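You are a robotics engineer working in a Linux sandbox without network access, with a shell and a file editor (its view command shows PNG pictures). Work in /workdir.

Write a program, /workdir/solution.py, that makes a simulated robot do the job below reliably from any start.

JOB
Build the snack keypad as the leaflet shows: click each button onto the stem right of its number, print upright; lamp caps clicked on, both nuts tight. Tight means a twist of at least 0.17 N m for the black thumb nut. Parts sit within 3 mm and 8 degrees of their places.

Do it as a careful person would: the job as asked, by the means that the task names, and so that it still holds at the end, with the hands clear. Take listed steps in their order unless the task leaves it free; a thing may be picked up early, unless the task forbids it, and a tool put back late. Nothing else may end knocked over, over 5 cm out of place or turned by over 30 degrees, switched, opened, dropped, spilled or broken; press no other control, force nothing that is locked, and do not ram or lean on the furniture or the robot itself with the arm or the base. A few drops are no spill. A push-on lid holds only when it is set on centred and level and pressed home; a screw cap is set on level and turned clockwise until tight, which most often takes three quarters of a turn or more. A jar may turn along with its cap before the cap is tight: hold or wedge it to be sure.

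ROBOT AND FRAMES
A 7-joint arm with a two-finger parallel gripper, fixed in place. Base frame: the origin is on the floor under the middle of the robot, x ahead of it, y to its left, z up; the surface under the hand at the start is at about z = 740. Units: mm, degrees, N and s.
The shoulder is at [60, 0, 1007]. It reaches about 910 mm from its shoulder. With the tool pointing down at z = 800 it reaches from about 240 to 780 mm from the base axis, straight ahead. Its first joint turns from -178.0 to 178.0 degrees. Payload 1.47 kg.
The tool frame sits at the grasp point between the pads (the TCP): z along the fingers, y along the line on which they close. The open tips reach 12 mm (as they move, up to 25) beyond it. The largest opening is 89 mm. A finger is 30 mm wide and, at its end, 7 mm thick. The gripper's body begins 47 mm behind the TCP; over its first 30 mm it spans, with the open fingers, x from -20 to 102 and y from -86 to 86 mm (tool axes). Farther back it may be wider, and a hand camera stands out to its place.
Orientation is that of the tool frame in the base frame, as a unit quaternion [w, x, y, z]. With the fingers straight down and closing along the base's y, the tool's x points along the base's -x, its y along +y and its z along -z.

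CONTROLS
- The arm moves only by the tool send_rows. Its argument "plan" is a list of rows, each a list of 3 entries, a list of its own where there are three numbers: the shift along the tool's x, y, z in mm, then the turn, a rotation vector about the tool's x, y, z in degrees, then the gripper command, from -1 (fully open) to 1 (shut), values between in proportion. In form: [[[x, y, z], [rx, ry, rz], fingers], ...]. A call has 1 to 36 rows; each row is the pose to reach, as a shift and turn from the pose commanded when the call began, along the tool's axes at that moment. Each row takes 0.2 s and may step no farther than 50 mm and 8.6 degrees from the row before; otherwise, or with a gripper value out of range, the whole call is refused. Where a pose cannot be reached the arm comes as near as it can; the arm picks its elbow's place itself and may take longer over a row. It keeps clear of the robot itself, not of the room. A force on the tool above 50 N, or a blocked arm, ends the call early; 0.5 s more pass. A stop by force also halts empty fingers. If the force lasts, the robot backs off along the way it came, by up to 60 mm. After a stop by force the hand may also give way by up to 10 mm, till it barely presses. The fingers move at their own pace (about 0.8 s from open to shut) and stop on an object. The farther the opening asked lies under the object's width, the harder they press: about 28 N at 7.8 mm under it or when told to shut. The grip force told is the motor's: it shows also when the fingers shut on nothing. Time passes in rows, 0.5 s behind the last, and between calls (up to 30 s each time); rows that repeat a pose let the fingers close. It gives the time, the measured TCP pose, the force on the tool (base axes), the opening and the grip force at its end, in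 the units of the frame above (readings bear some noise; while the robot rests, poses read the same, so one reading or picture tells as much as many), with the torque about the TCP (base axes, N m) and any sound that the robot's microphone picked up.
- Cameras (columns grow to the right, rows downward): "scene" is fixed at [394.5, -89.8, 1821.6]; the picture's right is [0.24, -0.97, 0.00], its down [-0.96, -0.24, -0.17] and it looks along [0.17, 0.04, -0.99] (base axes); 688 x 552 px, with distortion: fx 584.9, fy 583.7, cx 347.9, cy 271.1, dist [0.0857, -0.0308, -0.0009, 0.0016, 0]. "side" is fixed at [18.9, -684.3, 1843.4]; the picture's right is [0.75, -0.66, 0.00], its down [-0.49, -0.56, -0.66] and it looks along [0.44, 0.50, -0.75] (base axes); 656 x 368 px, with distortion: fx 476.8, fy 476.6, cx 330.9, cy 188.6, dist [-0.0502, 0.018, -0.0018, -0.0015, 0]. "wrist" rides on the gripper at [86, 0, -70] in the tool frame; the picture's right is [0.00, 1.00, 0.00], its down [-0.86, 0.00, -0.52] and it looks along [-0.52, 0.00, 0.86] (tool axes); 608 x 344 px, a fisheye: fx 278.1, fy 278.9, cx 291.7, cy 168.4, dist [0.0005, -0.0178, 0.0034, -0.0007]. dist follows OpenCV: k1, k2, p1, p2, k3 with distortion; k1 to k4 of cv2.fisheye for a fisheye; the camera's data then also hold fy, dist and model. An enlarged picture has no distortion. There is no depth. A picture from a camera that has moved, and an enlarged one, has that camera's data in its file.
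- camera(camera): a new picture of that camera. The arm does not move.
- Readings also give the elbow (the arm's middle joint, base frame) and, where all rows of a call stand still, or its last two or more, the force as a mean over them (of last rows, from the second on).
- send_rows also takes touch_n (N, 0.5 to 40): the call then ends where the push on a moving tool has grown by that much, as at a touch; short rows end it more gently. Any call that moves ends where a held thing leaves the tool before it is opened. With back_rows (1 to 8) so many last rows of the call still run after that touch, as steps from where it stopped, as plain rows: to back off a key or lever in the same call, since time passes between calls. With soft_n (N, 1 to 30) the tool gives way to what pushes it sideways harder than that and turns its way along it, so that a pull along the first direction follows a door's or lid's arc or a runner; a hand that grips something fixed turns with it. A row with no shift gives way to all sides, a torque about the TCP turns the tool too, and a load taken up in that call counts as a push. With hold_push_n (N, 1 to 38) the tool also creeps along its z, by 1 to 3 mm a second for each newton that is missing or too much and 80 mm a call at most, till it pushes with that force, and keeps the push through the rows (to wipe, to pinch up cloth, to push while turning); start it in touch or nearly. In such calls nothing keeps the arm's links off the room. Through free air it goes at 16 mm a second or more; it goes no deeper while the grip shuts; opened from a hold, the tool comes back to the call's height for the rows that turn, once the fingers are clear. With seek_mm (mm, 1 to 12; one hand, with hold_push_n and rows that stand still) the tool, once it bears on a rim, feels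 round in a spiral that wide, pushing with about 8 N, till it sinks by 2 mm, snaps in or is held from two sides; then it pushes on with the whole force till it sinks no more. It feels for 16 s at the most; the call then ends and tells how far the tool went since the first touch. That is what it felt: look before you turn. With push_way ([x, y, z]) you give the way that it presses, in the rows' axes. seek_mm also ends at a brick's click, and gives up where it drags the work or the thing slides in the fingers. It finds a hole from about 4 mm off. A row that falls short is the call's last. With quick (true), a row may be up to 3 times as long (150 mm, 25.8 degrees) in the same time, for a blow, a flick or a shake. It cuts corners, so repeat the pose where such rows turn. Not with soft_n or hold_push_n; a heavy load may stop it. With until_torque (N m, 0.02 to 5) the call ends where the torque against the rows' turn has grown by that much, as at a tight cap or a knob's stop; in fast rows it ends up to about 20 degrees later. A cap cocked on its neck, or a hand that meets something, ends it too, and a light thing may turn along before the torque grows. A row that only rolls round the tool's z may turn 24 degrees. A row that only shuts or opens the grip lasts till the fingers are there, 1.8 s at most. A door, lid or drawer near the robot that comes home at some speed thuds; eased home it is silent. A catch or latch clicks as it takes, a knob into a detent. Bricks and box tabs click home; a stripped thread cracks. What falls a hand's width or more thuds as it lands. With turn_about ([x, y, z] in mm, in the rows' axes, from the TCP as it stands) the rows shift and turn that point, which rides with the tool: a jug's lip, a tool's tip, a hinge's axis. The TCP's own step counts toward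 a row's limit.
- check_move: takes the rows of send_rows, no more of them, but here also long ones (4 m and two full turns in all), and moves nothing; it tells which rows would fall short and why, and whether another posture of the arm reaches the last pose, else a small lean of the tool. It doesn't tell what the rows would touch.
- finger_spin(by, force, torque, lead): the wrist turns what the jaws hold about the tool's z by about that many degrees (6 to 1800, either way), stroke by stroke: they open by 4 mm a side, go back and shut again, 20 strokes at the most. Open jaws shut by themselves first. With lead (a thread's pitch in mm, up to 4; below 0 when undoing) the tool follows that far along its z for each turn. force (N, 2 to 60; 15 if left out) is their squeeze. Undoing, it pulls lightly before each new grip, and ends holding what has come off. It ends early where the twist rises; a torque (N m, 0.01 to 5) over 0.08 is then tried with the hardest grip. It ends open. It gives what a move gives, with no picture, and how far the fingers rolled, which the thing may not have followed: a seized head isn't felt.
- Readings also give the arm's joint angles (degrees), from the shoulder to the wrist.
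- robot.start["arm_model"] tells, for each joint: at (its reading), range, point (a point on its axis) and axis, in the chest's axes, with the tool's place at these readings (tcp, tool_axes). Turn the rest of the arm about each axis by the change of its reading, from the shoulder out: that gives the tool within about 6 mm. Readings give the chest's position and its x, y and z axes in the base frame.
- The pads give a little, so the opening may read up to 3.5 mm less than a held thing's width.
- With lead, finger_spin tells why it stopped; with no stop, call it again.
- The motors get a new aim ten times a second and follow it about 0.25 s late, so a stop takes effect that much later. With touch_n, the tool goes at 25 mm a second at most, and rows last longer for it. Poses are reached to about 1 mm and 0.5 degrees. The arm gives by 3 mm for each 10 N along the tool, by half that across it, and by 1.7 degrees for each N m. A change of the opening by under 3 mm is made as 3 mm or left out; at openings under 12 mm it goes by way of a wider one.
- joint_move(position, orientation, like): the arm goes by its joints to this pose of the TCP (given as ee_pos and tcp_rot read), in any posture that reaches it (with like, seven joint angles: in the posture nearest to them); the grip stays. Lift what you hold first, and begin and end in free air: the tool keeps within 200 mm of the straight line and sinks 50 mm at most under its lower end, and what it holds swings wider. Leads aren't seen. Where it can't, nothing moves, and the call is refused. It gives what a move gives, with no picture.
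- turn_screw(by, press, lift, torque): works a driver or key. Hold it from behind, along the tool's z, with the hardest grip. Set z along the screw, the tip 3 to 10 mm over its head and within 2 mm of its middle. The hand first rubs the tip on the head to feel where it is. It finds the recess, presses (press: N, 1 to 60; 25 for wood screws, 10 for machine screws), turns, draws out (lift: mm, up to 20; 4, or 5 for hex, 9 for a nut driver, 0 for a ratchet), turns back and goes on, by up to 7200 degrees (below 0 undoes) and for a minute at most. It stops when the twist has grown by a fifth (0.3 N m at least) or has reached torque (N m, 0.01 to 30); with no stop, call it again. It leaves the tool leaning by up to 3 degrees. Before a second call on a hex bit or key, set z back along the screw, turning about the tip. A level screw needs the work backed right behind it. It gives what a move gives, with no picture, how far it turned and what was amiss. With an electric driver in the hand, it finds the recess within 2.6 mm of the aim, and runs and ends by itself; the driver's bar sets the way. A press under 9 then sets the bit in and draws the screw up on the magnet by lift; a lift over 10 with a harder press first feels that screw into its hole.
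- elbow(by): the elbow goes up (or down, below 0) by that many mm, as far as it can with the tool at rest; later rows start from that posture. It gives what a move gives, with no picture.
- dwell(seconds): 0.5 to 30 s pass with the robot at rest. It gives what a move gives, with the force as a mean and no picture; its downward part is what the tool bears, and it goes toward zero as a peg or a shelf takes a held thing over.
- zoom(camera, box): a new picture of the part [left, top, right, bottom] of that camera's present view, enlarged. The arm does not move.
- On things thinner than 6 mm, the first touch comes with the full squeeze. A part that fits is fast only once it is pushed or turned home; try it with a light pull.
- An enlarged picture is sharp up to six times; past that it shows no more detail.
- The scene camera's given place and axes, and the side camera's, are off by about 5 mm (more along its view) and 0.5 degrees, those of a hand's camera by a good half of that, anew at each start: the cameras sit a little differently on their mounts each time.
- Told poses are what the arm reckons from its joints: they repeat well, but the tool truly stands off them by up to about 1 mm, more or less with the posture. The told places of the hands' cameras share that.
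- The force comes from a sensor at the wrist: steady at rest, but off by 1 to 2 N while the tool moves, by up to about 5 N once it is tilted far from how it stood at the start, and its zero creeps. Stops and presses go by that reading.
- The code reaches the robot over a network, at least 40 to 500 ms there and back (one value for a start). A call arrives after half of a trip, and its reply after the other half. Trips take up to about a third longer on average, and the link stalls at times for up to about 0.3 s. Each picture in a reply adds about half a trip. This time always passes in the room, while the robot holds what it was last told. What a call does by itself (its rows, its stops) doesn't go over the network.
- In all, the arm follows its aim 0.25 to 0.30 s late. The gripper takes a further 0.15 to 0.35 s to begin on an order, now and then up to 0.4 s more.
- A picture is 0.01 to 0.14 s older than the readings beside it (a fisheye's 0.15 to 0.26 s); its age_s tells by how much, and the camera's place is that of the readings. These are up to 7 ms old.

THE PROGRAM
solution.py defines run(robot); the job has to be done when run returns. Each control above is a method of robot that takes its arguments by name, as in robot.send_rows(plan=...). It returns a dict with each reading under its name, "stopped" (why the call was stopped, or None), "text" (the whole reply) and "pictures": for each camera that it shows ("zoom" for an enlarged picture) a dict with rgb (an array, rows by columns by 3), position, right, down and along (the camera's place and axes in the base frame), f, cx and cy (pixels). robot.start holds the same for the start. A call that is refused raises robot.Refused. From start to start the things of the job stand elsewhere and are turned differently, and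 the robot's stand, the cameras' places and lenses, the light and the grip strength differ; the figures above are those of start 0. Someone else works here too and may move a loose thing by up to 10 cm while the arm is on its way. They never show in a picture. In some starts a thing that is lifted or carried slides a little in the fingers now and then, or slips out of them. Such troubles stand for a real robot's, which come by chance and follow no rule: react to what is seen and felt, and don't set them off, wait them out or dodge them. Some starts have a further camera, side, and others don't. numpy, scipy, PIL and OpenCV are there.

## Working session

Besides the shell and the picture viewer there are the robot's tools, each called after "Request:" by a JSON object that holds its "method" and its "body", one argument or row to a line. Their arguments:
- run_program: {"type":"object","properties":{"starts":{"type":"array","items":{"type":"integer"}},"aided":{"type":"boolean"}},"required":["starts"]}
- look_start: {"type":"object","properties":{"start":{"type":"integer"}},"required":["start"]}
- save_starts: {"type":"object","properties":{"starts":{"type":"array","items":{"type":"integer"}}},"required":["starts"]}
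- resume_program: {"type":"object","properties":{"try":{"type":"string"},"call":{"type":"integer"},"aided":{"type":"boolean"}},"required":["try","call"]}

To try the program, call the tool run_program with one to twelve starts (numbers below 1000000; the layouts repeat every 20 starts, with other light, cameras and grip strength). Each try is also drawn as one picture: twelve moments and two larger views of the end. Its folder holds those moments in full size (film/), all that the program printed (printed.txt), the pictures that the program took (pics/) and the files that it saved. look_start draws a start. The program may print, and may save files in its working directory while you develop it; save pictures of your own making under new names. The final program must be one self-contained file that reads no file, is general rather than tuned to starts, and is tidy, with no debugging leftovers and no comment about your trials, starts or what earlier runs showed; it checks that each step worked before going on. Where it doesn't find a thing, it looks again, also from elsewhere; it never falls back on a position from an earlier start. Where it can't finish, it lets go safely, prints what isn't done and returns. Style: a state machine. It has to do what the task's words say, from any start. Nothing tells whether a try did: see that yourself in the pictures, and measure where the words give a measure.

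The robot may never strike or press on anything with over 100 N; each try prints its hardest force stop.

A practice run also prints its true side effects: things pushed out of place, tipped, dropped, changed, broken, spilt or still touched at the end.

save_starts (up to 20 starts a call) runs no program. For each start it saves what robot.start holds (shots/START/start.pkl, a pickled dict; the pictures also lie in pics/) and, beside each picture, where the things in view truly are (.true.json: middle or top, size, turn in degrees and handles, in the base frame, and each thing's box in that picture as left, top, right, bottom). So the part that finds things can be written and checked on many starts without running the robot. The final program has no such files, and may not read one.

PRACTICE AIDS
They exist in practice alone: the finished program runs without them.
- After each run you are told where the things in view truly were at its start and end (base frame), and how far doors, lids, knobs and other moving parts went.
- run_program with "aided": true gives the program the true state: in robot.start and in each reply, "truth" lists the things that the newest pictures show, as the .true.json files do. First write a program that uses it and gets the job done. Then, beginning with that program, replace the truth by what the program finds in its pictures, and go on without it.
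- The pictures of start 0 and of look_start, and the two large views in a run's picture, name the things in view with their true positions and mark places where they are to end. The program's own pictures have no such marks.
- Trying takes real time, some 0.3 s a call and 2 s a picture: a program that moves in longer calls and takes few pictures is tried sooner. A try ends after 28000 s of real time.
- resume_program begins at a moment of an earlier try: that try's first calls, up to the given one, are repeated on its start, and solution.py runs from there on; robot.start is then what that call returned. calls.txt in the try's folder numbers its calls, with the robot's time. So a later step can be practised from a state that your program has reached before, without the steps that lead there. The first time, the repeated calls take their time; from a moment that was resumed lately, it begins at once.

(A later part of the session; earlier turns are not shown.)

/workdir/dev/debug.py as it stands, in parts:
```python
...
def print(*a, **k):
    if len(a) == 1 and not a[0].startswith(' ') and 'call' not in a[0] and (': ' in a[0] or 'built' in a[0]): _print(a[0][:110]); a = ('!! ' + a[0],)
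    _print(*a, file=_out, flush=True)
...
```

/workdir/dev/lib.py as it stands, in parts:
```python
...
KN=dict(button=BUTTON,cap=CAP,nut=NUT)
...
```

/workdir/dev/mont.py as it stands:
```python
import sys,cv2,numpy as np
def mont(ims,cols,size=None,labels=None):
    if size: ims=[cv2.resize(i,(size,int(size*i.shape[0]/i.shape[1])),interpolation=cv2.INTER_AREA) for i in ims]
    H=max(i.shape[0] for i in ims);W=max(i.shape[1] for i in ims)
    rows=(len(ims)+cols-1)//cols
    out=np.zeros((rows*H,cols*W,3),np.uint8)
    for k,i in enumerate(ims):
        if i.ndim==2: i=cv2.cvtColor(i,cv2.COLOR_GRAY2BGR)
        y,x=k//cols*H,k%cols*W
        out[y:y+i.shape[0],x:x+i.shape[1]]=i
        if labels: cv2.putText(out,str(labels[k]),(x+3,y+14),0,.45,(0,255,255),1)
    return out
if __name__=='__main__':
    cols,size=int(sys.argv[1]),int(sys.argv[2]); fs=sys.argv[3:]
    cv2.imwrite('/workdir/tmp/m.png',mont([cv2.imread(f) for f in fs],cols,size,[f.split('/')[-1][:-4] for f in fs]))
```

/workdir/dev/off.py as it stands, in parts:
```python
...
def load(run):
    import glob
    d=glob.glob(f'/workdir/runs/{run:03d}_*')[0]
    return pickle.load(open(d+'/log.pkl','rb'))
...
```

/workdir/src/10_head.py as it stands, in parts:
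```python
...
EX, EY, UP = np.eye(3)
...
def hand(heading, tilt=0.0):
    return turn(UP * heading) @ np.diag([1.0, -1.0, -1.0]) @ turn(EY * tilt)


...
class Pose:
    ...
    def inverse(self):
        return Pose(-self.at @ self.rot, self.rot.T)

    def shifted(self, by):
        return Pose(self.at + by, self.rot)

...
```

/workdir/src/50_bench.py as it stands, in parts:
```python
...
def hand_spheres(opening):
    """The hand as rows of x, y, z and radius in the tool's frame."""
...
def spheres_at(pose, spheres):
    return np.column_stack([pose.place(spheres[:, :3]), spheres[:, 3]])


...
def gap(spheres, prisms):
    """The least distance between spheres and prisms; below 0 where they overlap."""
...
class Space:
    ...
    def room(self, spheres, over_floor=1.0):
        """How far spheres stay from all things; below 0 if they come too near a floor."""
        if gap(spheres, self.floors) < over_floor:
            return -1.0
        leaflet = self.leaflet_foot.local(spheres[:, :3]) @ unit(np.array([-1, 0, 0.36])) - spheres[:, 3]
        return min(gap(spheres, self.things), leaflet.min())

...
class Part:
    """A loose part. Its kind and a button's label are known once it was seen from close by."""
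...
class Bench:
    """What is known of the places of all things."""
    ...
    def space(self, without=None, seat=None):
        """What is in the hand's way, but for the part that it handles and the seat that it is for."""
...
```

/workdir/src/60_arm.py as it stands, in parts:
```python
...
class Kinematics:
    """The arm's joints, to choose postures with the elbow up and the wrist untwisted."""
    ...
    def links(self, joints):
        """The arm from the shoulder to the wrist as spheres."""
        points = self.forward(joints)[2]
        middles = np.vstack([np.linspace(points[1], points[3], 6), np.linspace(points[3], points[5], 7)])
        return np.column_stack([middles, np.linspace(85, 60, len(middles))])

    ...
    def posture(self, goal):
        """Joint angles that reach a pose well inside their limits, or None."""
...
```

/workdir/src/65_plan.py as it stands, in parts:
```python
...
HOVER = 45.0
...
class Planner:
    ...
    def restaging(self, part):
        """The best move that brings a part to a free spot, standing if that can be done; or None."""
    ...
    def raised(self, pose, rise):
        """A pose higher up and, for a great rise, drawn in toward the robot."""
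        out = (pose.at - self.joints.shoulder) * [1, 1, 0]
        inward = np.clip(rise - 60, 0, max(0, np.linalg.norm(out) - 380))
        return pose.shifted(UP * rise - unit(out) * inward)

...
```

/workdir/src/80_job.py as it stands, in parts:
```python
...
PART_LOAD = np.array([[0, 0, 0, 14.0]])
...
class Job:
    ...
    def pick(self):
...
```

View /workdir/runs/023_start200/film.png

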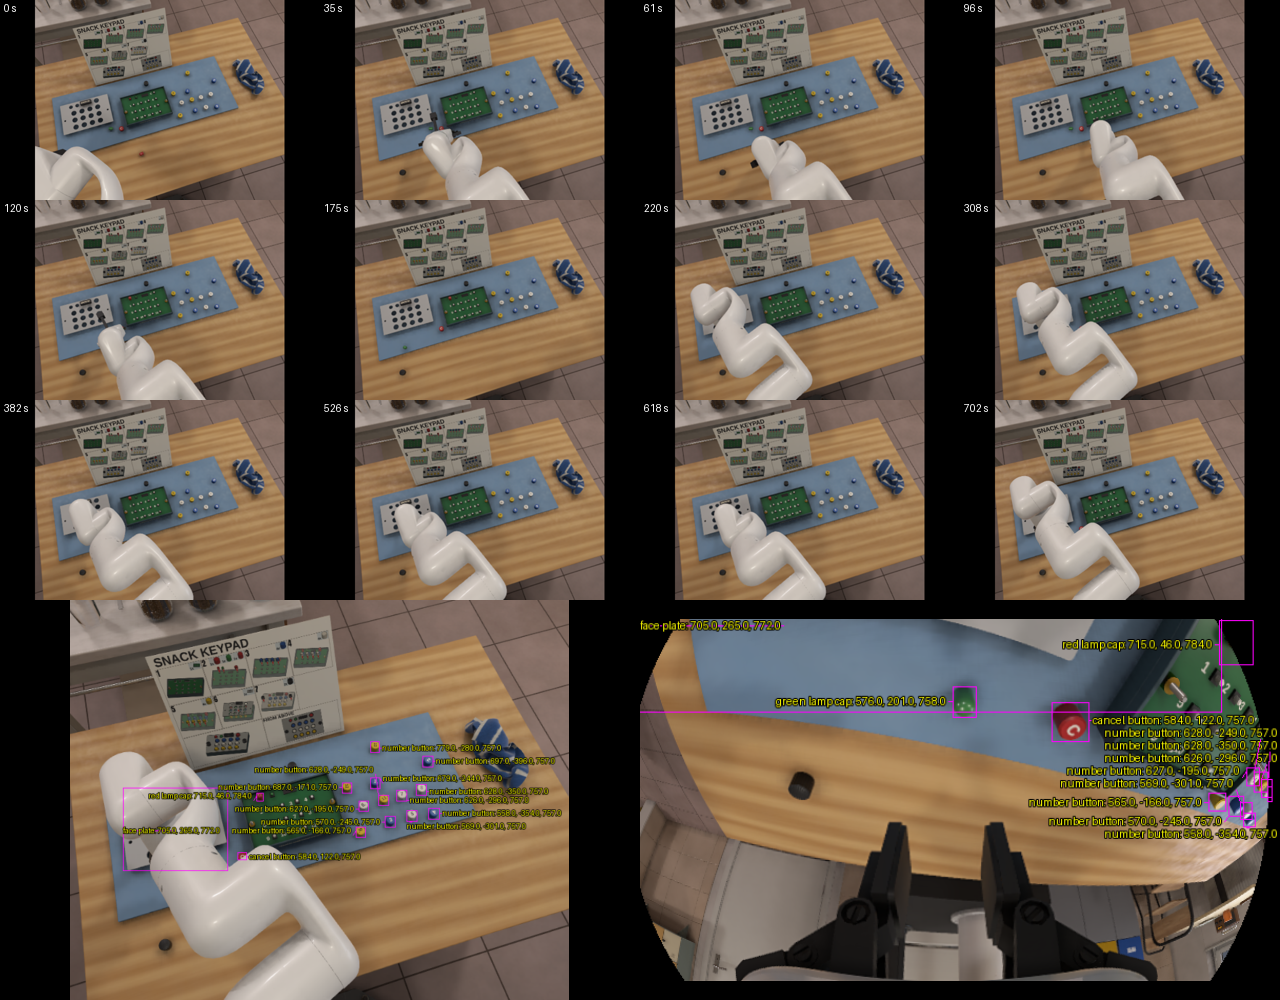

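```bash
cd /workdir && cat src/30_view.py src/35_parts.py
```

```text
# ---------------------------------------------------------------- pictures

def ramp(value, low, high):
    return np.clip((value - low) / (high - low), 0, 1)


def tones_of(rgb):
    """Log brightness, red against blue, and green against both."""
    r, g, b = np.moveaxis(np.log(rgb.astype(np.float32) + 5), -1, 0)
    return np.dstack([(r + 2 * g + b) / 4, r - b, g - (r + b) / 2])


def colour_share(tones, colour):
    """How much each pixel looks like a colour of the kit, from 0 to 1, in balanced tones."""
    light, warm, green = np.moveaxis(tones, -1, 0)
    plain = ramp(abs(green), 0.25, 0.12)
    if colour == "red":
        return ramp(green, -0.08, -0.3) * ramp(warm, 0.1, 0.4)
    if colour == "green":
        return ramp(green, 0.13, 0.35) * ramp(warm, 0.9, 0.6)
    if colour == "yellow":
        return ramp(green, 0.15, 0.35) * ramp(warm, 0.6, 1.0)
    if colour == "blue":
        return ramp(warm, -0.45, -0.75)
    grey = ramp(warm, -0.22, -0.08) * ramp(warm, 0.52, 0.36)
    if colour == "white":
        return plain * grey * ramp(light, -0.4, -0.15)
    return plain * ramp(light - 0.35 * grey, -0.55, -0.85) * ramp(warm, -0.75, -0.55)


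class View:
    """An enlarged picture, which is that of a pinhole camera."""

    def __init__(self, picture, cast=(0, 0)):
        self.camera = Pose(np.array(picture["position"], float),
                           np.column_stack([picture["right"], picture["down"], picture["along"]]))
        self.focal, self.middle = picture["f"], np.array([picture["cx"], picture["cy"]])
        self.rgb = picture["rgb"]
        self.tones = tones_of(cv2.GaussianBlur(self.rgb.astype(np.float32), (0, 0), 0.8))
        self.exposure = float(np.percentile(self.tones[::4, ::4, 0], 60))
        self.tones -= np.float32([self.exposure, *cast])
        self.hidden = np.zeros(self.rgb.shape[:2], np.uint8)

    def hide(self, spheres):
        """Marks what the robot's own body covers."""
        for *middle, radius in spheres:
            if self.camera.local(middle)[2] > radius + 10:
                size = (radius + 4) / self.pixel_size(middle)
                cv2.circle(self.hidden, np.round(self.project(middle)).astype(int), int(size), 1, -1)

    def project(self, points):
        local = self.camera.local(points)
        return local[..., :2] / np.maximum(local[..., 2:], 1) * self.focal + self.middle

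    def shows(self, points, margin=0):
        pixels = self.project(points)
        return np.all((pixels >= margin) & (pixels <= np.array(self.rgb.shape[1::-1]) - 1 - margin), axis=-1)

    def shows_past_hand(self, points):
        return self.shows(points, 2) & (self.sample(np.array(points, ndmin=3), self.hidden).squeeze() == 0)

    def sample(self, points, image=None):
        """The tones (or another image of this view) at a two-dimensional array of points."""
        pixels = self.project(points).astype(np.float32)
        return cv2.remap(self.tones if image is None else image, pixels[..., 0], pixels[..., 1],
                         cv2.INTER_LINEAR, borderMode=cv2.BORDER_REPLICATE)

    def pixel_size(self, point):
        return self.camera.local(point)[2] / self.focal

    def at_height(self, points, z):
        """Where the lines of sight through points pass a height."""
        sight = points - self.camera.at
        return self.camera.at + sight * (z - self.camera.at[2]) / sight[..., 2:]


def sheet(pose, half_x, half_y, step):
    """A grid of points in the x-y plane of a pose; rows run along its x, columns along its y."""
    x, y = np.meshgrid(*[np.arange(-round(h / step), round(h / step) + 1) * step for h in (half_x, half_y)],
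                       indexing="ij")
    return pose.place(np.dstack([x, y, np.zeros_like(x)]))


def contrast(view, points, step, outline, colour):
    """The change of tone over a step to both sides of each point; a colour's end counts most."""
    inner, outer = view.sample(points - step), view.sample(points + step)
    change = np.linalg.norm((outer - inner) * np.float32([1, 1, 1.5]), axis=-1)
    if colour is None:
        return change
    ends = np.maximum(colour_share(inner, colour) - colour_share(outer, colour), 0)
    return np.minimum(change, 0.3) + 0.6 * ends * outline


def slide_shape(view, shape, guess, reach, colour=None, ways=(EX, EY), step=1.0):
    """Tries a shape on a grid of shifts and gives the pose whose edges fit best, and how well."""
    points, across, outline = shape.edges_seen(guess, view.camera.at)
    keep = np.flatnonzero(outline | (colour is None))
    keep = keep[::1 + len(keep) // 400]
    grid = np.arange(-reach, reach + step / 2, step)
    shifts = np.array(list(itertools.product(grid, grid))) @ np.array(ways)
    tried = points[keep] + shifts[:, None]
    marks = np.minimum(contrast(view, tried, across[keep] * step, outline[keep], colour), 0.8)
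    marks = np.mean(marks * view.shows(tried), axis=1)
    return guess.shifted(shifts[marks.argmax()]), float(marks.max())


def find_edges(view, points, across, outline, reach, colour):
    """How far across each point the picture's edge lies, and how clear it is from 0 to 1."""
    offsets = np.linspace(-2.5, 2.5, 21) * reach
    step = across[:, None] * max(reach / 4, 1.2 * view.pixel_size(points.mean(axis=0)))
    strength = contrast(view, points[:, None] + across[:, None] * offsets[:, None], step,
                        outline[:, None], colour if reach > 0.3 else None)
    weight = strength ** 3 * np.exp(-0.5 * (offsets / reach) ** 2) + 1e-9
    peak = weight.max(axis=1) ** (1 / 3)
    return weight @ offsets / weight.sum(axis=1), peak ** 2 / (peak ** 2 + 0.12 ** 2)


def fit_shape(views, shape, guess, spread, colour=None, reaches=(1.5, 1, 0.6, 0.4, 0.25, 0.2)):
    """Moves a shape until its edges lie on those of the pictures; gives the pose and a score to 1.

    spread is how far the guess may be off: three shifts and three turns in the base's axes.
    """
    pose, moved = guess, np.zeros(6)
    prior = np.diag(1 / np.square(np.r_[spread[:3], np.radians(spread[3:])]))
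    score = 0.0
    for reach in np.repeat(reaches, 2):
        normal, pull, marks = prior.copy(), -prior @ moved, []
        for view in views:
            points, across, outline = shape.edges_seen(pose, view.camera.at)
            free = view.shows(points, 2) if colour else view.shows_past_hand(points)
            if free.sum() < 8:
                continue
            points, across, outline = points[free], across[free], outline[free]
            offset, clear = find_edges(view, points, across, outline, reach, colour)
            blur = max(reach, view.pixel_size(pose.at))
            weight = clear / (1 + (offset / blur) ** 2) / (3 * blur) ** 2
            slopes = np.hstack([across, np.cross(points - pose.at, across)])
            normal += slopes.T @ (slopes * weight[:, None])
            pull += slopes.T @ (weight * offset)
            marks.append(np.mean(clear * np.exp(-(offset / blur) ** 2)))
        step = np.linalg.solve(normal, pull)
        moved += step
        pose = Pose(pose.at + step[:3], turn(np.degrees(step[3:])) @ pose.rot)
        score = float(np.mean(marks)) if marks else 0.0
    return pose, score


# ---------------------------------------------------------------- finding and reading parts

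GOOD_MATCH, PLATE_MATCH = 0.4, 0.55


def print_pattern(name, angle, step, size):
    """A print turned by an angle, laid out like a sheet(), with no mean and unit length."""
    loops = []
    for loop in PRINTS[name].split("/"):
        right, up = np.array([corner.split(",") for corner in loop.split()], float).T / 10
        x, y, _ = turn(UP * angle) @ np.array([up, -right, 0 * up])
        loops.append(np.round((np.column_stack([y, x]) / step + size // 2) * 16).astype(np.int32))
    pattern = cv2.fillPoly(np.zeros((size, size), np.uint8), loops, 255, cv2.LINE_AA, 4).astype(np.float32)
    disc = np.hypot(*(np.indices(pattern.shape) - size // 2)) <= size // 2
    pattern = (pattern - pattern[disc].mean()) * disc
    return pattern / np.linalg.norm(pattern)


def read_print(view, pose, names, most_turn=180):
    """Which of some names a button bears, and its pose turned to match; no name where none is made out."""
    step, size = 0.12, 127
    face = view.sample(sheet(pose @ Pose(UP * 9.7), 8.8, 8.8, step))[..., 0]
    strokes = cv2.MORPH_TOPHAT if COLOURS[names[0]] in ("red", "blue") else cv2.MORPH_BLACKHAT
    face = cv2.morphologyEx(face, strokes, cv2.getStructuringElement(cv2.MORPH_ELLIPSE, (29, 29)))
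    disc = np.hypot(*(np.indices(face.shape) - len(face) // 2)) <= len(face) // 2 - 4
    face = (face - np.median(face[disc])) * disc
    face = (face / (np.linalg.norm(face[disc] - face[disc].mean()) + 1e-6)).astype(np.float32)

    def rate(name, angle):
        return cv2.matchTemplate(face, print_pattern(name, angle, step, size), cv2.TM_CCORR).max(), name, angle

    rough = sorted((rate(name, angle) for name in names for angle in range(-most_turn, most_turn, 8)), reverse=True)
    score, name, angle = max(rate(name, angle + d) for _, name, angle in rough[:4] for d in np.arange(-4, 4.1, 0.5))
    return (name, pose @ Pose(np.zeros(3), turn(UP * angle))) if score > 0.72 else (None, pose)


def toward(axis, rot=np.eye(3)):
    """An orientation turned the shortest way until its z lies along an axis."""
    hinge = np.cross(rot[:, 2], axis)
    hinge = unit(hinge) if np.linalg.norm(hinge) > 1e-6 else rot[:, 0]
    return turn(hinge * angle_between(rot[:, 2], axis)) @ rot


def agreement(view, kind, pose, colour):
    """How well a part at a pose explains a picture: its colour ends at its outline, its creases show."""
    points, across, outline = kind.shape.edges_seen(pose, view.camera.at)
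    edge = contrast(view, points[:, None], across[:, None] * 0.6, True, colour)[:, 0]
    offset, clear = find_edges(view, points, across, outline, 0.25, None)
    sharp = clear * np.exp(-(offset / 0.3) ** 2)
    return float(np.mean((0.7 * np.minimum(edge, 0.8) + 0.4 * sharp)[outline])
                 + 0.3 * np.sum(sharp[~outline] - 0.3) / outline.sum())


def rough_poses(view, kinds, colour, near):
    """The likeliest ways in which a part stands, lies or leans near a point, judged from above."""
    families = [[UP], [level(a) * 0.45 + UP for a in range(0, 360, 45)],
                *[[level(a + b + c) for b in (0, 15, 30) for c in (0, 180)] for a in (0, 45, 90, 135)]]
    guesses = []
    for kind, axes in itertools.product(kinds, families):
        tried = [slide_shape(view, kind.shape, Pose(near, toward(axis)), 8, colour) for axis in axes]
        guesses.append((kind, *max(tried, key=lambda t: t[1])))
    return [guess[:2] for guess in sorted(guesses, key=lambda g: 0.05 * (10 < g[1].lean < 80) - g[2])[:4]]


def nudged(view, kind, pose, colour, reach=2.5):
    """A part's pose shifted a little along the floor to where a picture shows it, and its agreement there."""
    seen, _ = slide_shape(view, kind.shape, pose, reach, colour, step=0.5)
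    seen, _ = fit_shape([view], kind.shape, seen, (1, 1, 0.01, 0.01, 0.01, 3), colour, (0.6, 0.4, 0.25))
    return seen, agreement(view, kind, seen, colour)


def resting_poses(views, kind, guess, colour, floors):
    """A guess fitted flat on each floor, and leaning freely, each with the doubt that attaches to it."""
    above, shape = views[0], kind.shape
    if abs(guess.lean - 90) < 1 or abs(guess.axis[2]) > 0.99:
        for floor in floors:
            flat = Pose(above.at_height(guess.at, floor + kind.height(guess.axis)), guess.rot)
            yield fit_shape([above], shape, flat, (2, 2, 0.01, 0.01, 0.01, 10), colour)[0], 0.0
    pose, _ = fit_shape([above], shape, guess, (2, 2, 0.5, 5, 5, 8), colour, (1, 0.6, 0.4))
    ways = unit(pose.at - above.camera.at) * 1.5, unit(np.cross(pose.at - views[1].camera.at, UP)) / 5
    pose, _ = slide_shape(views[1], shape, pose, 8, colour, ways)
    pose, _ = fit_shape(views, shape, pose, (2, 2, 3, 8, 8, 8), colour)
    if pose.at[2] - kind.height(pose.axis) > min(floors) - 2:
        yield pose, 0.25 if min(pose.lean, abs(pose.lean - 90)) < 8 else 0.08


def locate(views, guesses, colour, floors):
    """The kind, label and pose of the part that fits the views best, and its agreement with each.

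    The first view is from above. A print that can be read tells which end of a button is its top.
    """
    found = []
    for (kind, guess), flip in itertools.product(guesses, (0, 180)):
        for pose, doubt in resting_poses(views, kind, guess @ Pose(np.zeros(3), turn(EX * flip)), colour, floors):
            seen, marks = zip(*[nudged(view, kind, pose, colour) for view in views])
            doubt += 0.15 * (pose.lean > 150) + 0.02 * max(np.sum((s.at - pose.at) ** 2) for s in seen)
            found.append((np.mean(marks) - doubt, kind, pose, seen, marks))
    found.sort(key=lambda f: -f[0])
    for merit, kind, pose, seen, marks in found[:5]:
        slant, k = min((angle_between(view.camera.at - pose.at, pose.axis), k) for k, view in enumerate(views))
        if kind is BUTTON and slant < 65 and merit > found[0][0] - 0.25:
            label, turned = read_print(views[k], seen[k], [name for name in PRINTS if COLOURS[name] == colour])
            if label:
                return kind, label, Pose(pose.at, toward(pose.axis, turned.rot)), marks
    _, kind, pose, _, marks = found[0]
    return kind, None, pose, marks


def measure_hold(view, part, expected):
    """The pose of a part that is held upright, or None if it has slid or tipped in the fingers."""
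    kind, colour = part.kind, part.colour
    seen, match = nudged(view, kind, expected, colour, 1.5)
    tipped, _ = fit_shape([view], kind.shape, seen, (1, 1, 0.01, 4, 4, 0.01), colour)
    slid = np.linalg.norm(seen.at - expected.at) > 1.5 or angle_between(tipped.axis, expected.axis) > 3.5
    if match < GOOD_MATCH or slid:
        return None
    label, seen = read_print(view, seen, [part.label], 40) if kind is BUTTON else (None, seen)
    return seen if label == part.label else None


def post_shift(view, shape, post):
    """How far a picture shows a stem or stud off its expected pose; None if it is not made out near there."""
    fits = [fit_shape([view], shape, post.shifted((x, y, 0)), (1, 1, 0.01, 0.01, 0.01, 0.01), reaches=(0.6, 0.3, 0.2))
            for x, y in itertools.product(np.linspace(-3, 3, 5), repeat=2)]
    pose, match = max(fits, key=lambda fit: fit[1])
    return pose.at - post.at if match > GOOD_MATCH else None


def measure_plate(views, guesses):
    """The pose of the plate that fits the views best, starting from each of some guesses; or None."""
    fits = [fit_shape(views, PLATE, guess, (2, 2, 4, 3, 3, 2), reaches=(3, 2, 1, 0.6, 0.4)) for guess in guesses]
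    pose, match = max(fits, key=lambda fit: fit[1], default=(None, 0))
    return pose if match > PLATE_MATCH else None


class Map:
    """Pictures laid flat on one height, a mm to a cell; rows run along x and columns along y."""

    def __init__(self, views, middle, half_x, half_y):
        self.views, self.points = views, sheet(Pose(np.array(middle, float)), half_x, half_y, 1.0)
        self.tones = np.zeros(self.points.shape, np.float32)
        self.covered = np.zeros(self.points.shape[:2], bool)
        for view in views:
            shown = view.shows_past_hand(self.points)
            self.tones[shown] = view.sample(self.points)[shown] + [view.exposure - views[0].exposure, 0, 0]
            self.covered |= shown

    def shows_around(self, point):
        cell = np.round(self.views[0].at_height(point, self.points[0, 0, 2]) - self.points[0, 0])[:2].astype(int)
        return bool(np.all(cell >= 14) and self.covered[cell[0] - 14:, cell[1] - 14:][:29, :29].sum() == 29 * 29)

    def mask(self, colour):
        return (colour_share(self.tones, colour) > 0.5) & self.covered

    def patches(self, mask, close=5, thin=7):
        """The cells of each solid patch of a mask, largest first."""
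        mask = mask.astype(np.uint8)
        for operation, size in ((cv2.MORPH_CLOSE, close), (cv2.MORPH_OPEN, thin)):
            mask = cv2.morphologyEx(mask, operation, cv2.getStructuringElement(cv2.MORPH_ELLIPSE, (size, size)))
        cells = ndimage.value_indices(ndimage.label(mask)[0], ignore_value=0)
        return sorted(cells.values(), key=lambda c: -len(c[0]))

    def rectangle(self, cells, z):
        """The pose and half sizes of the rectangle round a patch that lies at height z; y is its long way."""
        points = self.views[0].at_height(self.points[cells], z)
        (x, y), sides, angle = cv2.minAreaRect(points[:, :2].astype(np.float32))
        yaw = (angle + (90 if sides[0] > sides[1] else 0) + 90) % 180 - 90
        return Pose(np.array([x, y, z]), turn(UP * yaw)), np.sort(sides) / 2

    def mat_cells(self):
        _, warm, green = np.moveaxis(self.tones, -1, 0)
        patches = self.patches((warm > -0.6) & (warm < -0.02) & (abs(green) < 0.15) & self.covered, 3, 15)
        return patches[0] if patches and len(patches[0][0]) > 3000 else None

    def balance(self, cells):
        """Takes out the camera's colour cast, judged by cells of the mat, and gives it."""
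        cast = np.median(self.tones[cells], axis=0)[1:] - MAT_TONES
        for tones in (self.tones, *[view.tones for view in self.views]):
            tones[..., 1:] -= cast
        return cast

    def best_view(self, point):
        return min(self.views, key=lambda v: np.linalg.norm(v.project(point) - np.array(v.rgb.shape[1::-1]) / 2))

    def panel(self, colour, shape, z, allowed=True):
        """The pose of the board or the plate, found by its colour, size and edges; or None."""
        for cells in self.patches(self.mask(colour) & allowed, 9, 9)[:4]:
            pose, half = self.rectangle(cells, z)
            if np.all(abs(half - PLATE_HALF) < 22):
                view = self.best_view(pose.at)
                turned = [pose @ Pose(np.zeros(3), turn(UP * a)) for a in (0, 180)]
                pose, _ = max((slide_shape(view, shape, p, 16) for p in turned), key=lambda t: t[1])
                return fit_shape(self.views, shape, pose, (3, 3, 0.01, 0.01, 0.01, 3), reaches=(2, 1, 0.6))[0]
        return None

    def clutter(self, allowed):
        """The cells of each large thing that is neither table nor mat."""
        odd = np.any([self.mask(colour) for colour in set(COLOURS.values())], axis=0)
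        return [cells for cells in self.patches(odd & allowed, 9, 31) if len(cells[0]) > 2500]

    def spots(self, allowed, colours):
        """The colour and place of each patch of a part's size, clearest first."""
        disc = cv2.getStructuringElement(cv2.MORPH_ELLIPSE, (19, 19)).astype(np.float32)
        peaks = []
        for colour in sorted(colours):
            share = (colour_share(self.tones, colour) * (self.covered & allowed)).astype(np.float32)
            inside = cv2.GaussianBlur(cv2.filter2D(share, -1, disc / disc.sum()), (0, 0), 2)
            smooth = np.pad(cv2.blur(share, (7, 7)), 24)
            for cell in np.argwhere((inside > 0.25) & (inside == cv2.dilate(inside, np.uint8(disc)))):
                ring = np.array([smooth[tuple(cell + 24 + np.int32(level(a)[:2] * 23))] for a in range(0, 360, 20)])
                clear = inside[tuple(cell)] - ring.mean() - 0.7 * np.minimum(ring[:9], ring[9:]).max()
                peaks.append((clear * (0.7 if colour in ("white", "black") else 1), colour, self.points[tuple(cell)]))
        spots = []
        for clear, colour, point in sorted(peaks, key=lambda p: -p[0]):
            if clear > 0.36 and all(np.linalg.norm(point - other) > 19 for _, other in spots):
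                spots.append((colour, point))
        return spots
```

```bash
cd /workdir && cat dev/t17.py; cat dev/lib.py; grep -E "^   parts" runs/023_start207/dbg.txt
```

```text
import sys; sys.path.insert(0,'dev')
from lib import *
# offline planning on the surveyed benches
class FA:
    def __init__(s): s.joints=Kinematics(pickle.load(open('/workdir/shots/0/start.pkl','rb'))); s.pose=Pose(np.array([500,0,900.]),hand(0))
arm=FA()
for run in sorted(glob.glob('runs/018*')):
    L=[e for e in pickle.load(open(run+'/log.pkl','rb')) if e['tag']=='locate']; e=L[-1]
    b=Bench(Pose(*e['board']),Pose(*e['mat']),e['mat_half']); b.plate=Pose(b.board.place((45,285,-7)))
    b.parts=[Part(e['colour'],Pose(*e['pose']),KN[e['kind']],e['label']) for e in L]
    pl=Planner(arm,b); print(run); out=[]
    for name in STEPS:
        if name=='plate': b.rails=[prism(b.plate.at,762,PLATE_HALF)]; b.plate=b.seat('plate'); b.fitted.append(name); continue
        p=next(p for p in b.parts if p.could_be(name)); m=pl.fitting(p,name)
        if not m:
            m=pl.restaging(p)
            if m is None: out.append(name+':NONE')
            else:
                h=m.pick.inverse()@p.pose; out.append(f"{name}:lean{p.pose.lean:.0f} t{180-m.pick.lean:.0f}>{180-m.release.lean:.0f} held{np.round(h.at[[0,2]],0)} ->{(m.release@h).lean:.0f}")
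        b.parts.remove(p); b.fitted.append(name)
    print('   ',' | '.join(out))
b=Bench(Pose(np.array([710,30,772.])),Pose(np.array([730,35,748.])),np.array([160,440.])); pl=Planner(arm,b)
for name in ('red cap','green cap','C','1','4'):
    p=Part(COLOURS[name],Pose(np.array([520,170,750.]),turn(UP*130)),KINDS[name]); b.parts=[p]; m=pl.fitting(p,name); b.fitted.append(name)
    print(name,m and (round(m.release.lean),round(m.release.yaw),bite(p.kind,m.pick.inverse()@p.pose)))
import sys,glob,pickle,json,time
sys.path.insert(0,'/workdir/dev')
from mont import mont
import numpy as np
np.set_printoptions(precision=2,suppress=True,linewidth=170)
exec(compile(''.join(open(f).read() for f in sorted(glob.glob('/workdir/src/*.py'))),'SRC','exec'))
def save(im): cv2.imwrite('/workdir/tmp/m.png',im)
def log12(s): return pickle.load(open(f'/workdir/runs/012_start{s}/log.pkl','rb'))
def draw(view,items,centre=None,half=None,size=300):
    "items: list of (shape,pose); crop about centre"
    im=view.rgb[...,::-1]; 
    if centre is None: c=np.array(im.shape[1::-1])/2; h=max(im.shape)/2
    else: c=view.project(centre); h=half/view.pixel_size(centre)
    k=size/2/h; M=np.array([[k,0,size/2-k*c[0]],[0,k,size/2-k*c[1]]])
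    im=cv2.warpAffine(np.ascontiguousarray(im),M,(size,size)); im=(255*(im/255.)**.75).astype(np.uint8)
    for shape,pose in items:
        P,a,o=shape.edges_seen(pose,view.camera.at)
        for uv,oo in zip(view.project(P)*k+M[:,2],o):
            if abs(uv).max()<5000: cv2.circle(im,(int(uv[0]*16),int(uv[1]*16)),10,(255,0,255) if oo else (0,255,0),-1,cv2.LINE_AA,4)
    return im
def sharp(views,shape,pose):
    s=[]
    for v in views:
        P,a,o=shape.edges_seen(pose,v.camera.at)
        c=contrast(v,P[:,None],a[:,None]*1.5*v.pixel_size(pose.at),o[:,None],None)[:,0]
        s.append(np.mean((c/(c+.15))[v.shows(P)]))
    return np.mean(s)
def tune(cases,make,x0,spread,steps=(.3,.15,.07),colour=None):
    "cases: list of [views,pose]"
    x=np.array(x0,float)
    for st in steps:
        for rep in range(2):
            sh=make(x)
            for c in cases: c[1]=fit_shape(c[0],sh,c[1],spread,None,(.4,.25,.15))[0]
            for k in range(len(x)):
                tr=[x+np.eye(len(x))[k]*st*d for d in (-3,-2,-1,0,1,2,3)]
                sc=[np.mean([sharp(c[0],s,c[1]) for c in cases]) for s in map(make,tr)]
                x=tr[int(np.argmax(sc))]
        print(x,round(max(sc),3))
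    return x
def unpack(d):
    v=View(dict(rgb=cv2.imdecode(d['png'],1),position=d['at'],right=d['rot'][:,0],down=d['rot'][:,1],along=d['rot'][:,2],f=d['f'],cx=d['mid'][0],cy=d['mid'][1]),d['cast']); return v
KN=dict(button=BUTTON,cap=CAP,nut=NUT)
SH=dict(button=BUTTON.shape,cap=CAP.shape,nut=NUT.shape,STEM=STEM,STUD=STUD,PLATE=PLATE)
def logs(pattern,tags=None,kind=None):
    out=[]
    for f in sorted(glob.glob(f'/workdir/runs/{pattern}/log.pkl')):
        for e in pickle.load(open(f,'rb')):
            if (tags is None or e['tag'] in tags) and (kind is None or e['kind']==kind):
                e['run']=f.split('/')[-2]; e['views']=[unpack(d) for d in e['views']]
                for k in ('pose','guess'):
                    if e.get(k) is not None: e[k]=Pose(*e[k])
                out.append(e)
    return out
   parts [('yellow', 452, -205), ('yellow', 580, -299), ('yellow', 683, -219), ('blue', 456, -291), ('red', 488, 47), ('yellow', 632, -351), ('red', 489, 100), ('green', 441, 205), ('blue', 629, -476), ('blue', 645, -307), ('blue', 360, -362), ('white', 578, -247), ('white', 580, -344), ('black', 739, -290), ('white', 520, -353), ('white', 612, -424), ('black', 480, 287), ('black', 283, -132), ('blue', 684, -582)] plate [655.  215.1 765.1] lean0.0 yaw0 ax-13 clutter [[638.0, 534.0, 810.0, 97.0, 161.0, 5.0, -2.0]] {'wrist': array([0., 0.]), 'scene': array([ 0.  , -0.01])}
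```

```bash
cd /workdir && cat > dev/t30.py <<'EOF'
import sys; sys.path.insert(0,'dev')
from lib import *
class FA:
    def __init__(s): s.joints=Kinematics(pickle.load(open('/workdir/shots/0/start.pkl','rb'))); s.pose=Pose(np.array([500,0,900.]),hand(0))
arm=FA()
L=[e for e in pickle.load(open('runs/023_start207/log.pkl','rb')) if e['tag']=='locate']; e=L[-1]
b=Bench(Pose(*e['board']),Pose(*e['mat']),e['mat_half']); b.plate=Pose(np.array([655,215.1,765.1]))
b.clutter=[[638.0, 534.0, 810.0, 97.0, 161.0, 5.0, np.radians(-2.0)]]
b.parts=[Part('red',Pose(np.array([489,100,758.]))),Part('black',Pose(np.array([480,287,750.])))]
p=Part(e['colour'],Pose(*e['pose']),KN[e['kind']],e['label']); b.parts.append(p); b.fitted=['red cap']
pl=Planner(arm,b); m=pl.restaging(p); print(m.release.at, m.release.lean, m.release.yaw)
held=m.pick.inverse()@p.pose; b.parts.remove(p)
body=np.vstack([hand_spheres(15),spheres_at(held,PART_LOAD)])
sp=b.space()
for rise in (0,30,60,120,200):
    over=pl.raised(m.release.shifted(UP*HOVER),rise); q=arm.joints.posture(over)
    print(rise, over.at, q)
    if q is not None:
        s=spheres_at(over,body); l=arm.joints.links(q)
        print('    ', gap(s,sp.floors), gap(l,sp.floors), sp.room(s,30), sp.room(l,30))
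EOF
python3 dev/t30.py
```

```text
[510.46 171.02 777.32] 118.00000000000001 -15.283791011356138
0 [510.46 171.02 822.32] [112.13  64.57 -65.4  152.21  20.14 -19.65  67.64]
     42.72715532051859 112.51601707901591 52.0820067585023 195.65569801705087
30 [510.46 171.02 852.32] None
60 [510.46 171.02 882.32] None
120 [454.37 149.72 942.32] None
200 [ 415.23  134.85 1022.32] None
```

```bash
cd /workdir && ls shots/0 shots/0/pics; python3 - <<'EOF'
import json,glob
for s in (7,):
    d=json.load(open(glob.glob(f'/workdir/shots/{s}/pics/*scene.true.json')[0]))
    print(type(d), d.keys() if isinstance(d,dict) else '')
    for t in (d if isinstance(d,list) else d['things']): print(t)
EOF
for r in 202 203 204 206 209 210; do echo == $r; grep -cE "^pick" runs/023_start$r/dbg.txt; grep -E "restage|^!!|search|REFUSED" runs/023_start$r/dbg.txt | cut -c1-170; done
```

```text
shots/0:
pics
start.pkl

shots/0/pics:
000_scene.json
000_scene.png
000_scene.true.json
000_side.json
000_side.png
000_side.true.json
000_wrist.json
000_wrist.png
000_wrist.true.json
<class 'dict'> dict_keys(['time_s', 'things'])
{'name': 'face plate', 'centre': [655.0, 215.0, 772.0], 'size': [230.0, 150.0, 20.0], 'yaw': -90.0, 'tilt': 0, 'foot_top_z': [762.0, 782.0], 'box': [71, 272, 238, 415]}
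{'name': 'number button', 'centre': [648.0, -302.0, 757.0], 'size': [22.0, 22.0, 19.0], 'yaw': 131.0, 'tilt': 0, 'foot_top_z': [748.0, 767.0], 'box': [412, 199, 425, 214]}
{'name': 'number button', 'centre': [632.0, -473.0, 757.0], 'size': [22.0, 22.0, 19.0], 'yaw': 48.0, 'tilt': 0, 'foot_top_z': [748.0, 767.0], 'box': [494, 164, 508, 179]}
{'name': 'number button', 'centre': [454.0, -292.0, 751.0], 'size': [22.0, 22.0, 19.0], 'yaw': 72.0, 'tilt': 90, 'foot_top_z': [738.0, 764.0], 'box': [467, 288, 482, 303]}
{'name': 'number button', 'centre': [358.0, -363.0, 749.0], 'size': [22.0, 22.0, 19.0], 'yaw': -119.0, 'tilt': 0, 'foot_top_z': [740.0, 759.0], 'box': [534, 314, 550, 329]}
{'name': 'number button', 'centre': [519.0, -351.0, 757.0], 'size': [22.0, 22.0, 19.0], 'yaw': -99.0, 'tilt': 0, 'foot_top_z': [748.0, 767.0], 'box': [475, 241, 489, 256]}
{'name': 'number button', 'centre': [577.0, -245.0, 757.0], 'size': [22.0, 22.0, 19.0], 'yaw': -75.0, 'tilt': 0, 'foot_top_z': [748.0, 767.0], 'box': [407, 243, 420, 259]}
{'name': 'number button', 'centre': [576.0, -346.0, 757.0], 'size': [22.0, 22.0, 19.0], 'yaw': -99.0, 'tilt': 0, 'foot_top_z': [748.0, 767.0], 'box': [454, 217, 468, 233]}
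{'name': 'number button', 'centre': [611.0, -423.0, 757.0], 'size': [22.0, 22.0, 19.0], 'yaw': -64.0, 'tilt': 0, 'foot_top_z': [748.0, 767.0], 'box': [478, 184, 492, 199]}
{'name': 'number button', 'centre': [449.0, -206.0, 751.0], 'size': [22.0, 22.0, 19.0], 'yaw': -91.0, 'tilt': 90, 'foot_top_z': [738.0, 764.0], 'box': [426, 313, 443, 329]}
{'name': 'number button', 'centre': [630.0, -351.0, 757.0], 'size': [22.0, 22.0, 19.0], 'yaw': -93.0, 'tilt': 0, 'foot_top_z': [748.0, 767.0], 'box': [440, 194, 453, 209]}
{'name': 'number button', 'centre': [578.0, -299.0, 757.0], 'size': [22.0, 22.0, 19.0], 'yaw': -75.0, 'tilt': 0, 'foot_top_z': [748.0, 767.0], 'box': [432, 229, 445, 244]}
{'name': 'number button', 'centre': [684.0, -216.0, 757.0], 'size': [22.0, 22.0, 19.0], 'yaw': -18.0, 'tilt': 0, 'foot_top_z': [748.0, 767.0], 'box': [362, 205, 374, 220]}
{'name': 'cancel button', 'centre': [490.0, 106.0, 757.0], 'size': [22.0, 22.0, 19.0], 'yaw': -68.0, 'tilt': 0, 'foot_top_z': [748.0, 767.0], 'box': [253, 384, 268, 401]}
{'name': 'red lamp cap', 'centre': [488.0, 49.0, 755.0], 'size': [15.0, 15.0, 20.0], 'yaw': 9.0, 'tilt': 90, 'foot_top_z': [748.0, 763.0], 'box': [286, 369, 299, 383]}
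{'name': 'green lamp cap', 'centre': [441.0, 209.0, 747.0], 'size': [15.0, 15.0, 20.0], 'yaw': 166.0, 'tilt': 90, 'foot_top_z': [740.0, 755.0], 'box': [211, 446, 223, 460]}
== 202
25
   move red restage [376.   56.5 768.7] lean180.0 yaw-11 ax0 -> [383.4  50.8 768.7] lean180.0 yaw97 ax0 cpu 0.6
   move red restage [383.8  28.8 768.9] lean172.0 yaw-81 ax99 -> [408.5   4.5 769.7] lean118.0 yaw103 ax103 cpu 0.6
     66 joint_move REFUSED it found no way there; nothing moved [389.  25. 814.] [ -34.   23.   11.  130.   40.   80. -156.] [  3.1 -15.3  -1.9 155.5  11.2  41.4  74.9]
   move green restage [443.9  76.2 768.9] lean172.0 yaw-88 ax92 -> [433.   65.3 769.7] lean118.0 yaw112 ax112 cpu 0.6
     125 joint_move REFUSED it found no way there; nothing moved [432.  66. 845.] [ -27.   24.   11.  121.   41.   84. -150.] [ 11.   -3.7  -2.8 144.2  12.4  39.3  87.4]
   move blue restage [ 704.  -350.6  780.6] lean166.0 yaw-30 ax-30 -> [ 691.8 -261.3  780.6] lean166.0 yaw-22 ax-22 cpu 1.4
   move white restage [ 576.5 -295.5  777.7] lean180.0 yaw-60 ax0 -> [ 686.3 -239.6  777.7] lean180.0 yaw-21 ax0 cpu 0.9
     615 joint_move REFUSED it found no way there; nothing moved [459. 236. 979.] [-21. -35.  57. 154. -18.   6.  59.] [ 26.9   9.5  -0.8 106.7  -5.2  44.2  14.2]
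   move black restage [ 764.3 -153.5  780.6] lean166.0 yaw-45 ax-45 -> [ 750.  -137.   780.6] lean166.0 yaw34 ax34 cpu 1.0
!! The keypad is built.
== 203
26
   move red restage [527.  -12.  776.4] lean172.0 yaw119 ax-61 -> [515.9 123.7 777.2] lean118.0 yaw-57 ax-57 cpu 0.8
     45 joint_move REFUSED it found no way there; nothing moved [387.   5. 845.] [ 37.  18.  -8. 130. -40.  84. 155.] [   1.3    6.6   -0.4  130.8  -11.3   39.4 -109.2]
search [['green cap']] call 84 t=132
   move green restage [560.1  83.3 776.3] lean180.0 yaw-14 ax0 -> [519.8 109.3 776.3] lean180.0 yaw13 ax0 cpu 0.4
   move green restage [522.1 121.  776.4] lean172.0 yaw103 ax-77 -> [515.9 123.7 777.2] lean118.0 yaw-57 ax-57 cpu 0.6
     136 joint_move REFUSED it found no way there; nothing moved [516. 103. 852.] [ 52.  20. -16. 127. -65.  66. 143.] [ 18.6  11.1  -1.2 123.8 -10.4  46.3 -78.3]
   move blue restage [ 686.2 -501.1  781.2] lean156.0 yaw-45 ax-45 -> [ 426.4 -309.9  773.2] lean156.0 yaw-40 ax-40 cpu 2.2
   move blue restage [ 437.8 -404.4  769.5] lean166.0 yaw178 ax-2 -> [ 413.4 -375.5  771.8] lean118.0 yaw25 ax25 cpu 0.6
     313 joint_move REFUSED it found no way there; nothing moved [ 413. -375.  847.] [ -90.   28.   24.  118.   62.   61. -138.] [-52.7  19.    3.4 117.2  15.8  35.  120.
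   move blue restage [ 454.2 -489.9  769.3] lean180.0 yaw-15 ax0 -> [ 426.3 -449.6  769.3] lean180.0 yaw-51 ax0 cpu 0.7
   move white restage [ 582.6 -502.5  780.2] lean166.0 yaw-45 ax-45 -> [ 569.7 -492.7  780.2] lean166.0 yaw-44 ax-44 cpu 1.4
   move yellow restage [ 634.7 -454.   780.2] lean166.0 yaw-45 ax-45 -> [ 649.2 -392.   780.2] lean166.0 yaw-34 ax-34 cpu 1.4
   move yellow restage [ 633.4 -334.5  777.3] lean180.0 yaw-75 ax0 -> [ 633.7 -374.9  777.3] lean180.0 yaw-33 ax0 cpu 0.7
!! The keypad is built.
== 204
22
   move red restage [544.1 166.8 775.8] lean180.0 yaw32 ax0 -> [516.2 107.3 775.8] lean180.0 yaw13 ax0 cpu 0.6
   move red restage [525.5 120.6 775.9] lean172.0 yaw104 ax-76 -> [517.2 122.9 776.7] lean118.0 yaw-57 ax-57 cpu 0.6
     89 joint_move REFUSED it found no way there; nothing moved [517. 123. 851.] [ 55.  21. -17. 126. -65.  65. 142.] [ 19.   11.6  -1.6 123.3 -10.7  46.3 -79.1]
   move green restage [564.4 203.9 775.9] lean172.0 yaw-3 ax177 -> [524.4 145.4 775.2] lean122.0 yaw-84 ax-84 cpu 0.5
   move red restage [438.1  92.5 768.9] lean166.0 yaw178 ax-2 -> [431.   56.2 771.3] lean118.0 yaw111 ax111 cpu 0.7
   move blue restage [ 664.5 -423.8  779.6] lean166.0 yaw-30 ax-30 -> [ 690.8 -292.1  779.6] lean166.0 yaw-25 ax-25 cpu 1.4
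!! The keypad is built.
== 206
24
   move red restage [417.6  87.2 768.6] lean172.0 yaw-115 ax65 -> [451.5  72.1 769.4] lean118.0 yaw83 ax83 cpu 0.6
     44 joint_move REFUSED it found no way there; nothing moved [453.  73. 844.] [ -27.   13.    9.  139.   66.   69. -149.] [ 18.9 -10.1  -7.8 152.1   9.2  33.3 118.5]
   move green restage [496.7 321.5 768.6] lean172.0 yaw122 ax-58 -> [571.3 223.2 779.3] lean118.0 yaw-78 ax-78 cpu 0.4
   move green restage [496.6 322.3 768.6] lean172.0 yaw121 ax-59 -> [571.4 222.8 780.3] lean118.0 yaw-78 ax-78 cpu 0.5
     108 joint_move REFUSED it found no way there; nothing moved [572. 222. 855.] [ 59.  52. -23.  78. -35.  88. 129.] [ 40.8  22.9  -1.9 108.1  -9.5  50.6 -75.7]
!! C: the fingers closed to 0.0 mm instead of 22 mm
   move blue restage [ 733.5 -362.   780.4] lean166.0 yaw-30 ax-30 -> [ 475.1 -131.9  772.4] lean166.0 yaw-18 ax-18 cpu 1.8
   move yellow restage [ 754.4 -234.5  780.4] lean166.0 yaw-15 ax-15 -> [ 740.2 -192.5  780.4] lean166.0 yaw-16 ax-16 cpu 1.3
   move black restage [817.  -14.4 781.4] lean156.0 yaw0 ax0 -> [ 754.5 -151.2  781.4] lean156.0 yaw-12 ax-12 cpu 1.0
!! The keypad is built.
== 209
22
   move red restage [377.6 147.3 768.7] lean180.0 yaw19 ax0 -> [401.7 119.3 768.7] lean180.0 yaw107 ax0 cpu 0.6
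   move red restage [410.6  99.7 768.9] lean172.0 yaw-73 ax107 -> [431.4  74.2 769.7] lean118.0 yaw114 ax114 cpu 0.6
     75 joint_move REFUSED it found no way there; nothing moved [431.  76. 845.] [ -25.   24.   11.  121.   41.   84. -150.] [  8.2  -3.1   4.7 149.3  15.   35.3  73. ]
   move green restage [423.  234.7 768.7] lean180.0 yaw37 ax0 -> [419.6 218.3 768.7] lean180.0 yaw120 ax0 cpu 0.6
   move green restage [432.  199.6 768.9] lean172.0 yaw-61 ax119 -> [427.1 173.  769.7] lean118.0 yaw97 ax97 cpu 0.6
     161 joint_move REFUSED it found no way there; nothing moved [426. 175. 844.] [ -12.   14.   10.  138.   66.   69. -149.] [ 25.7   2.8  -0.3 136.1  12.   42.5  76.8]
   move blue restage [ 666.1 -405.   780.6] lean166.0 yaw-30 ax-30 -> [ 748.7 -169.1  780.6] lean166.0 yaw31 ax31 cpu 1.7
!! The keypad is built.
== 210
21
   move red restage [490.9 198.8 776.5] lean172.0 yaw-106 ax74 -> [514.3 182.  777.3] lean118.0 yaw-50 ax-50 cpu 0.6
   move green restage [491.4  67.8 776.5] lean172.0 yaw-15 ax165 -> [428.9  14.3 769.3] lean118.0 yaw105 ax105 cpu 0.6
     109 joint_move REFUSED it found no way there; nothing moved [429.  14. 814.] [ -37.   27.   13.  123.   40.   80. -153.] [  4.2   8.2   3.4 126.2   3.3  53.   20.2]
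   move blue restage [ 612.7 -466.8  780.2] lean166.0 yaw-45 ax-45 -> [ 689.3 -292.   780.2] lean166.0 yaw-25 ax-25 cpu 1.5
   move black restage [ 770.4 -226.6  781.3] lean156.0 yaw-15 ax-15 -> [ 744.5 -190.   781.3] lean156.0 yaw-16 ax-16 cpu 0.9
!! The keypad is built.
```

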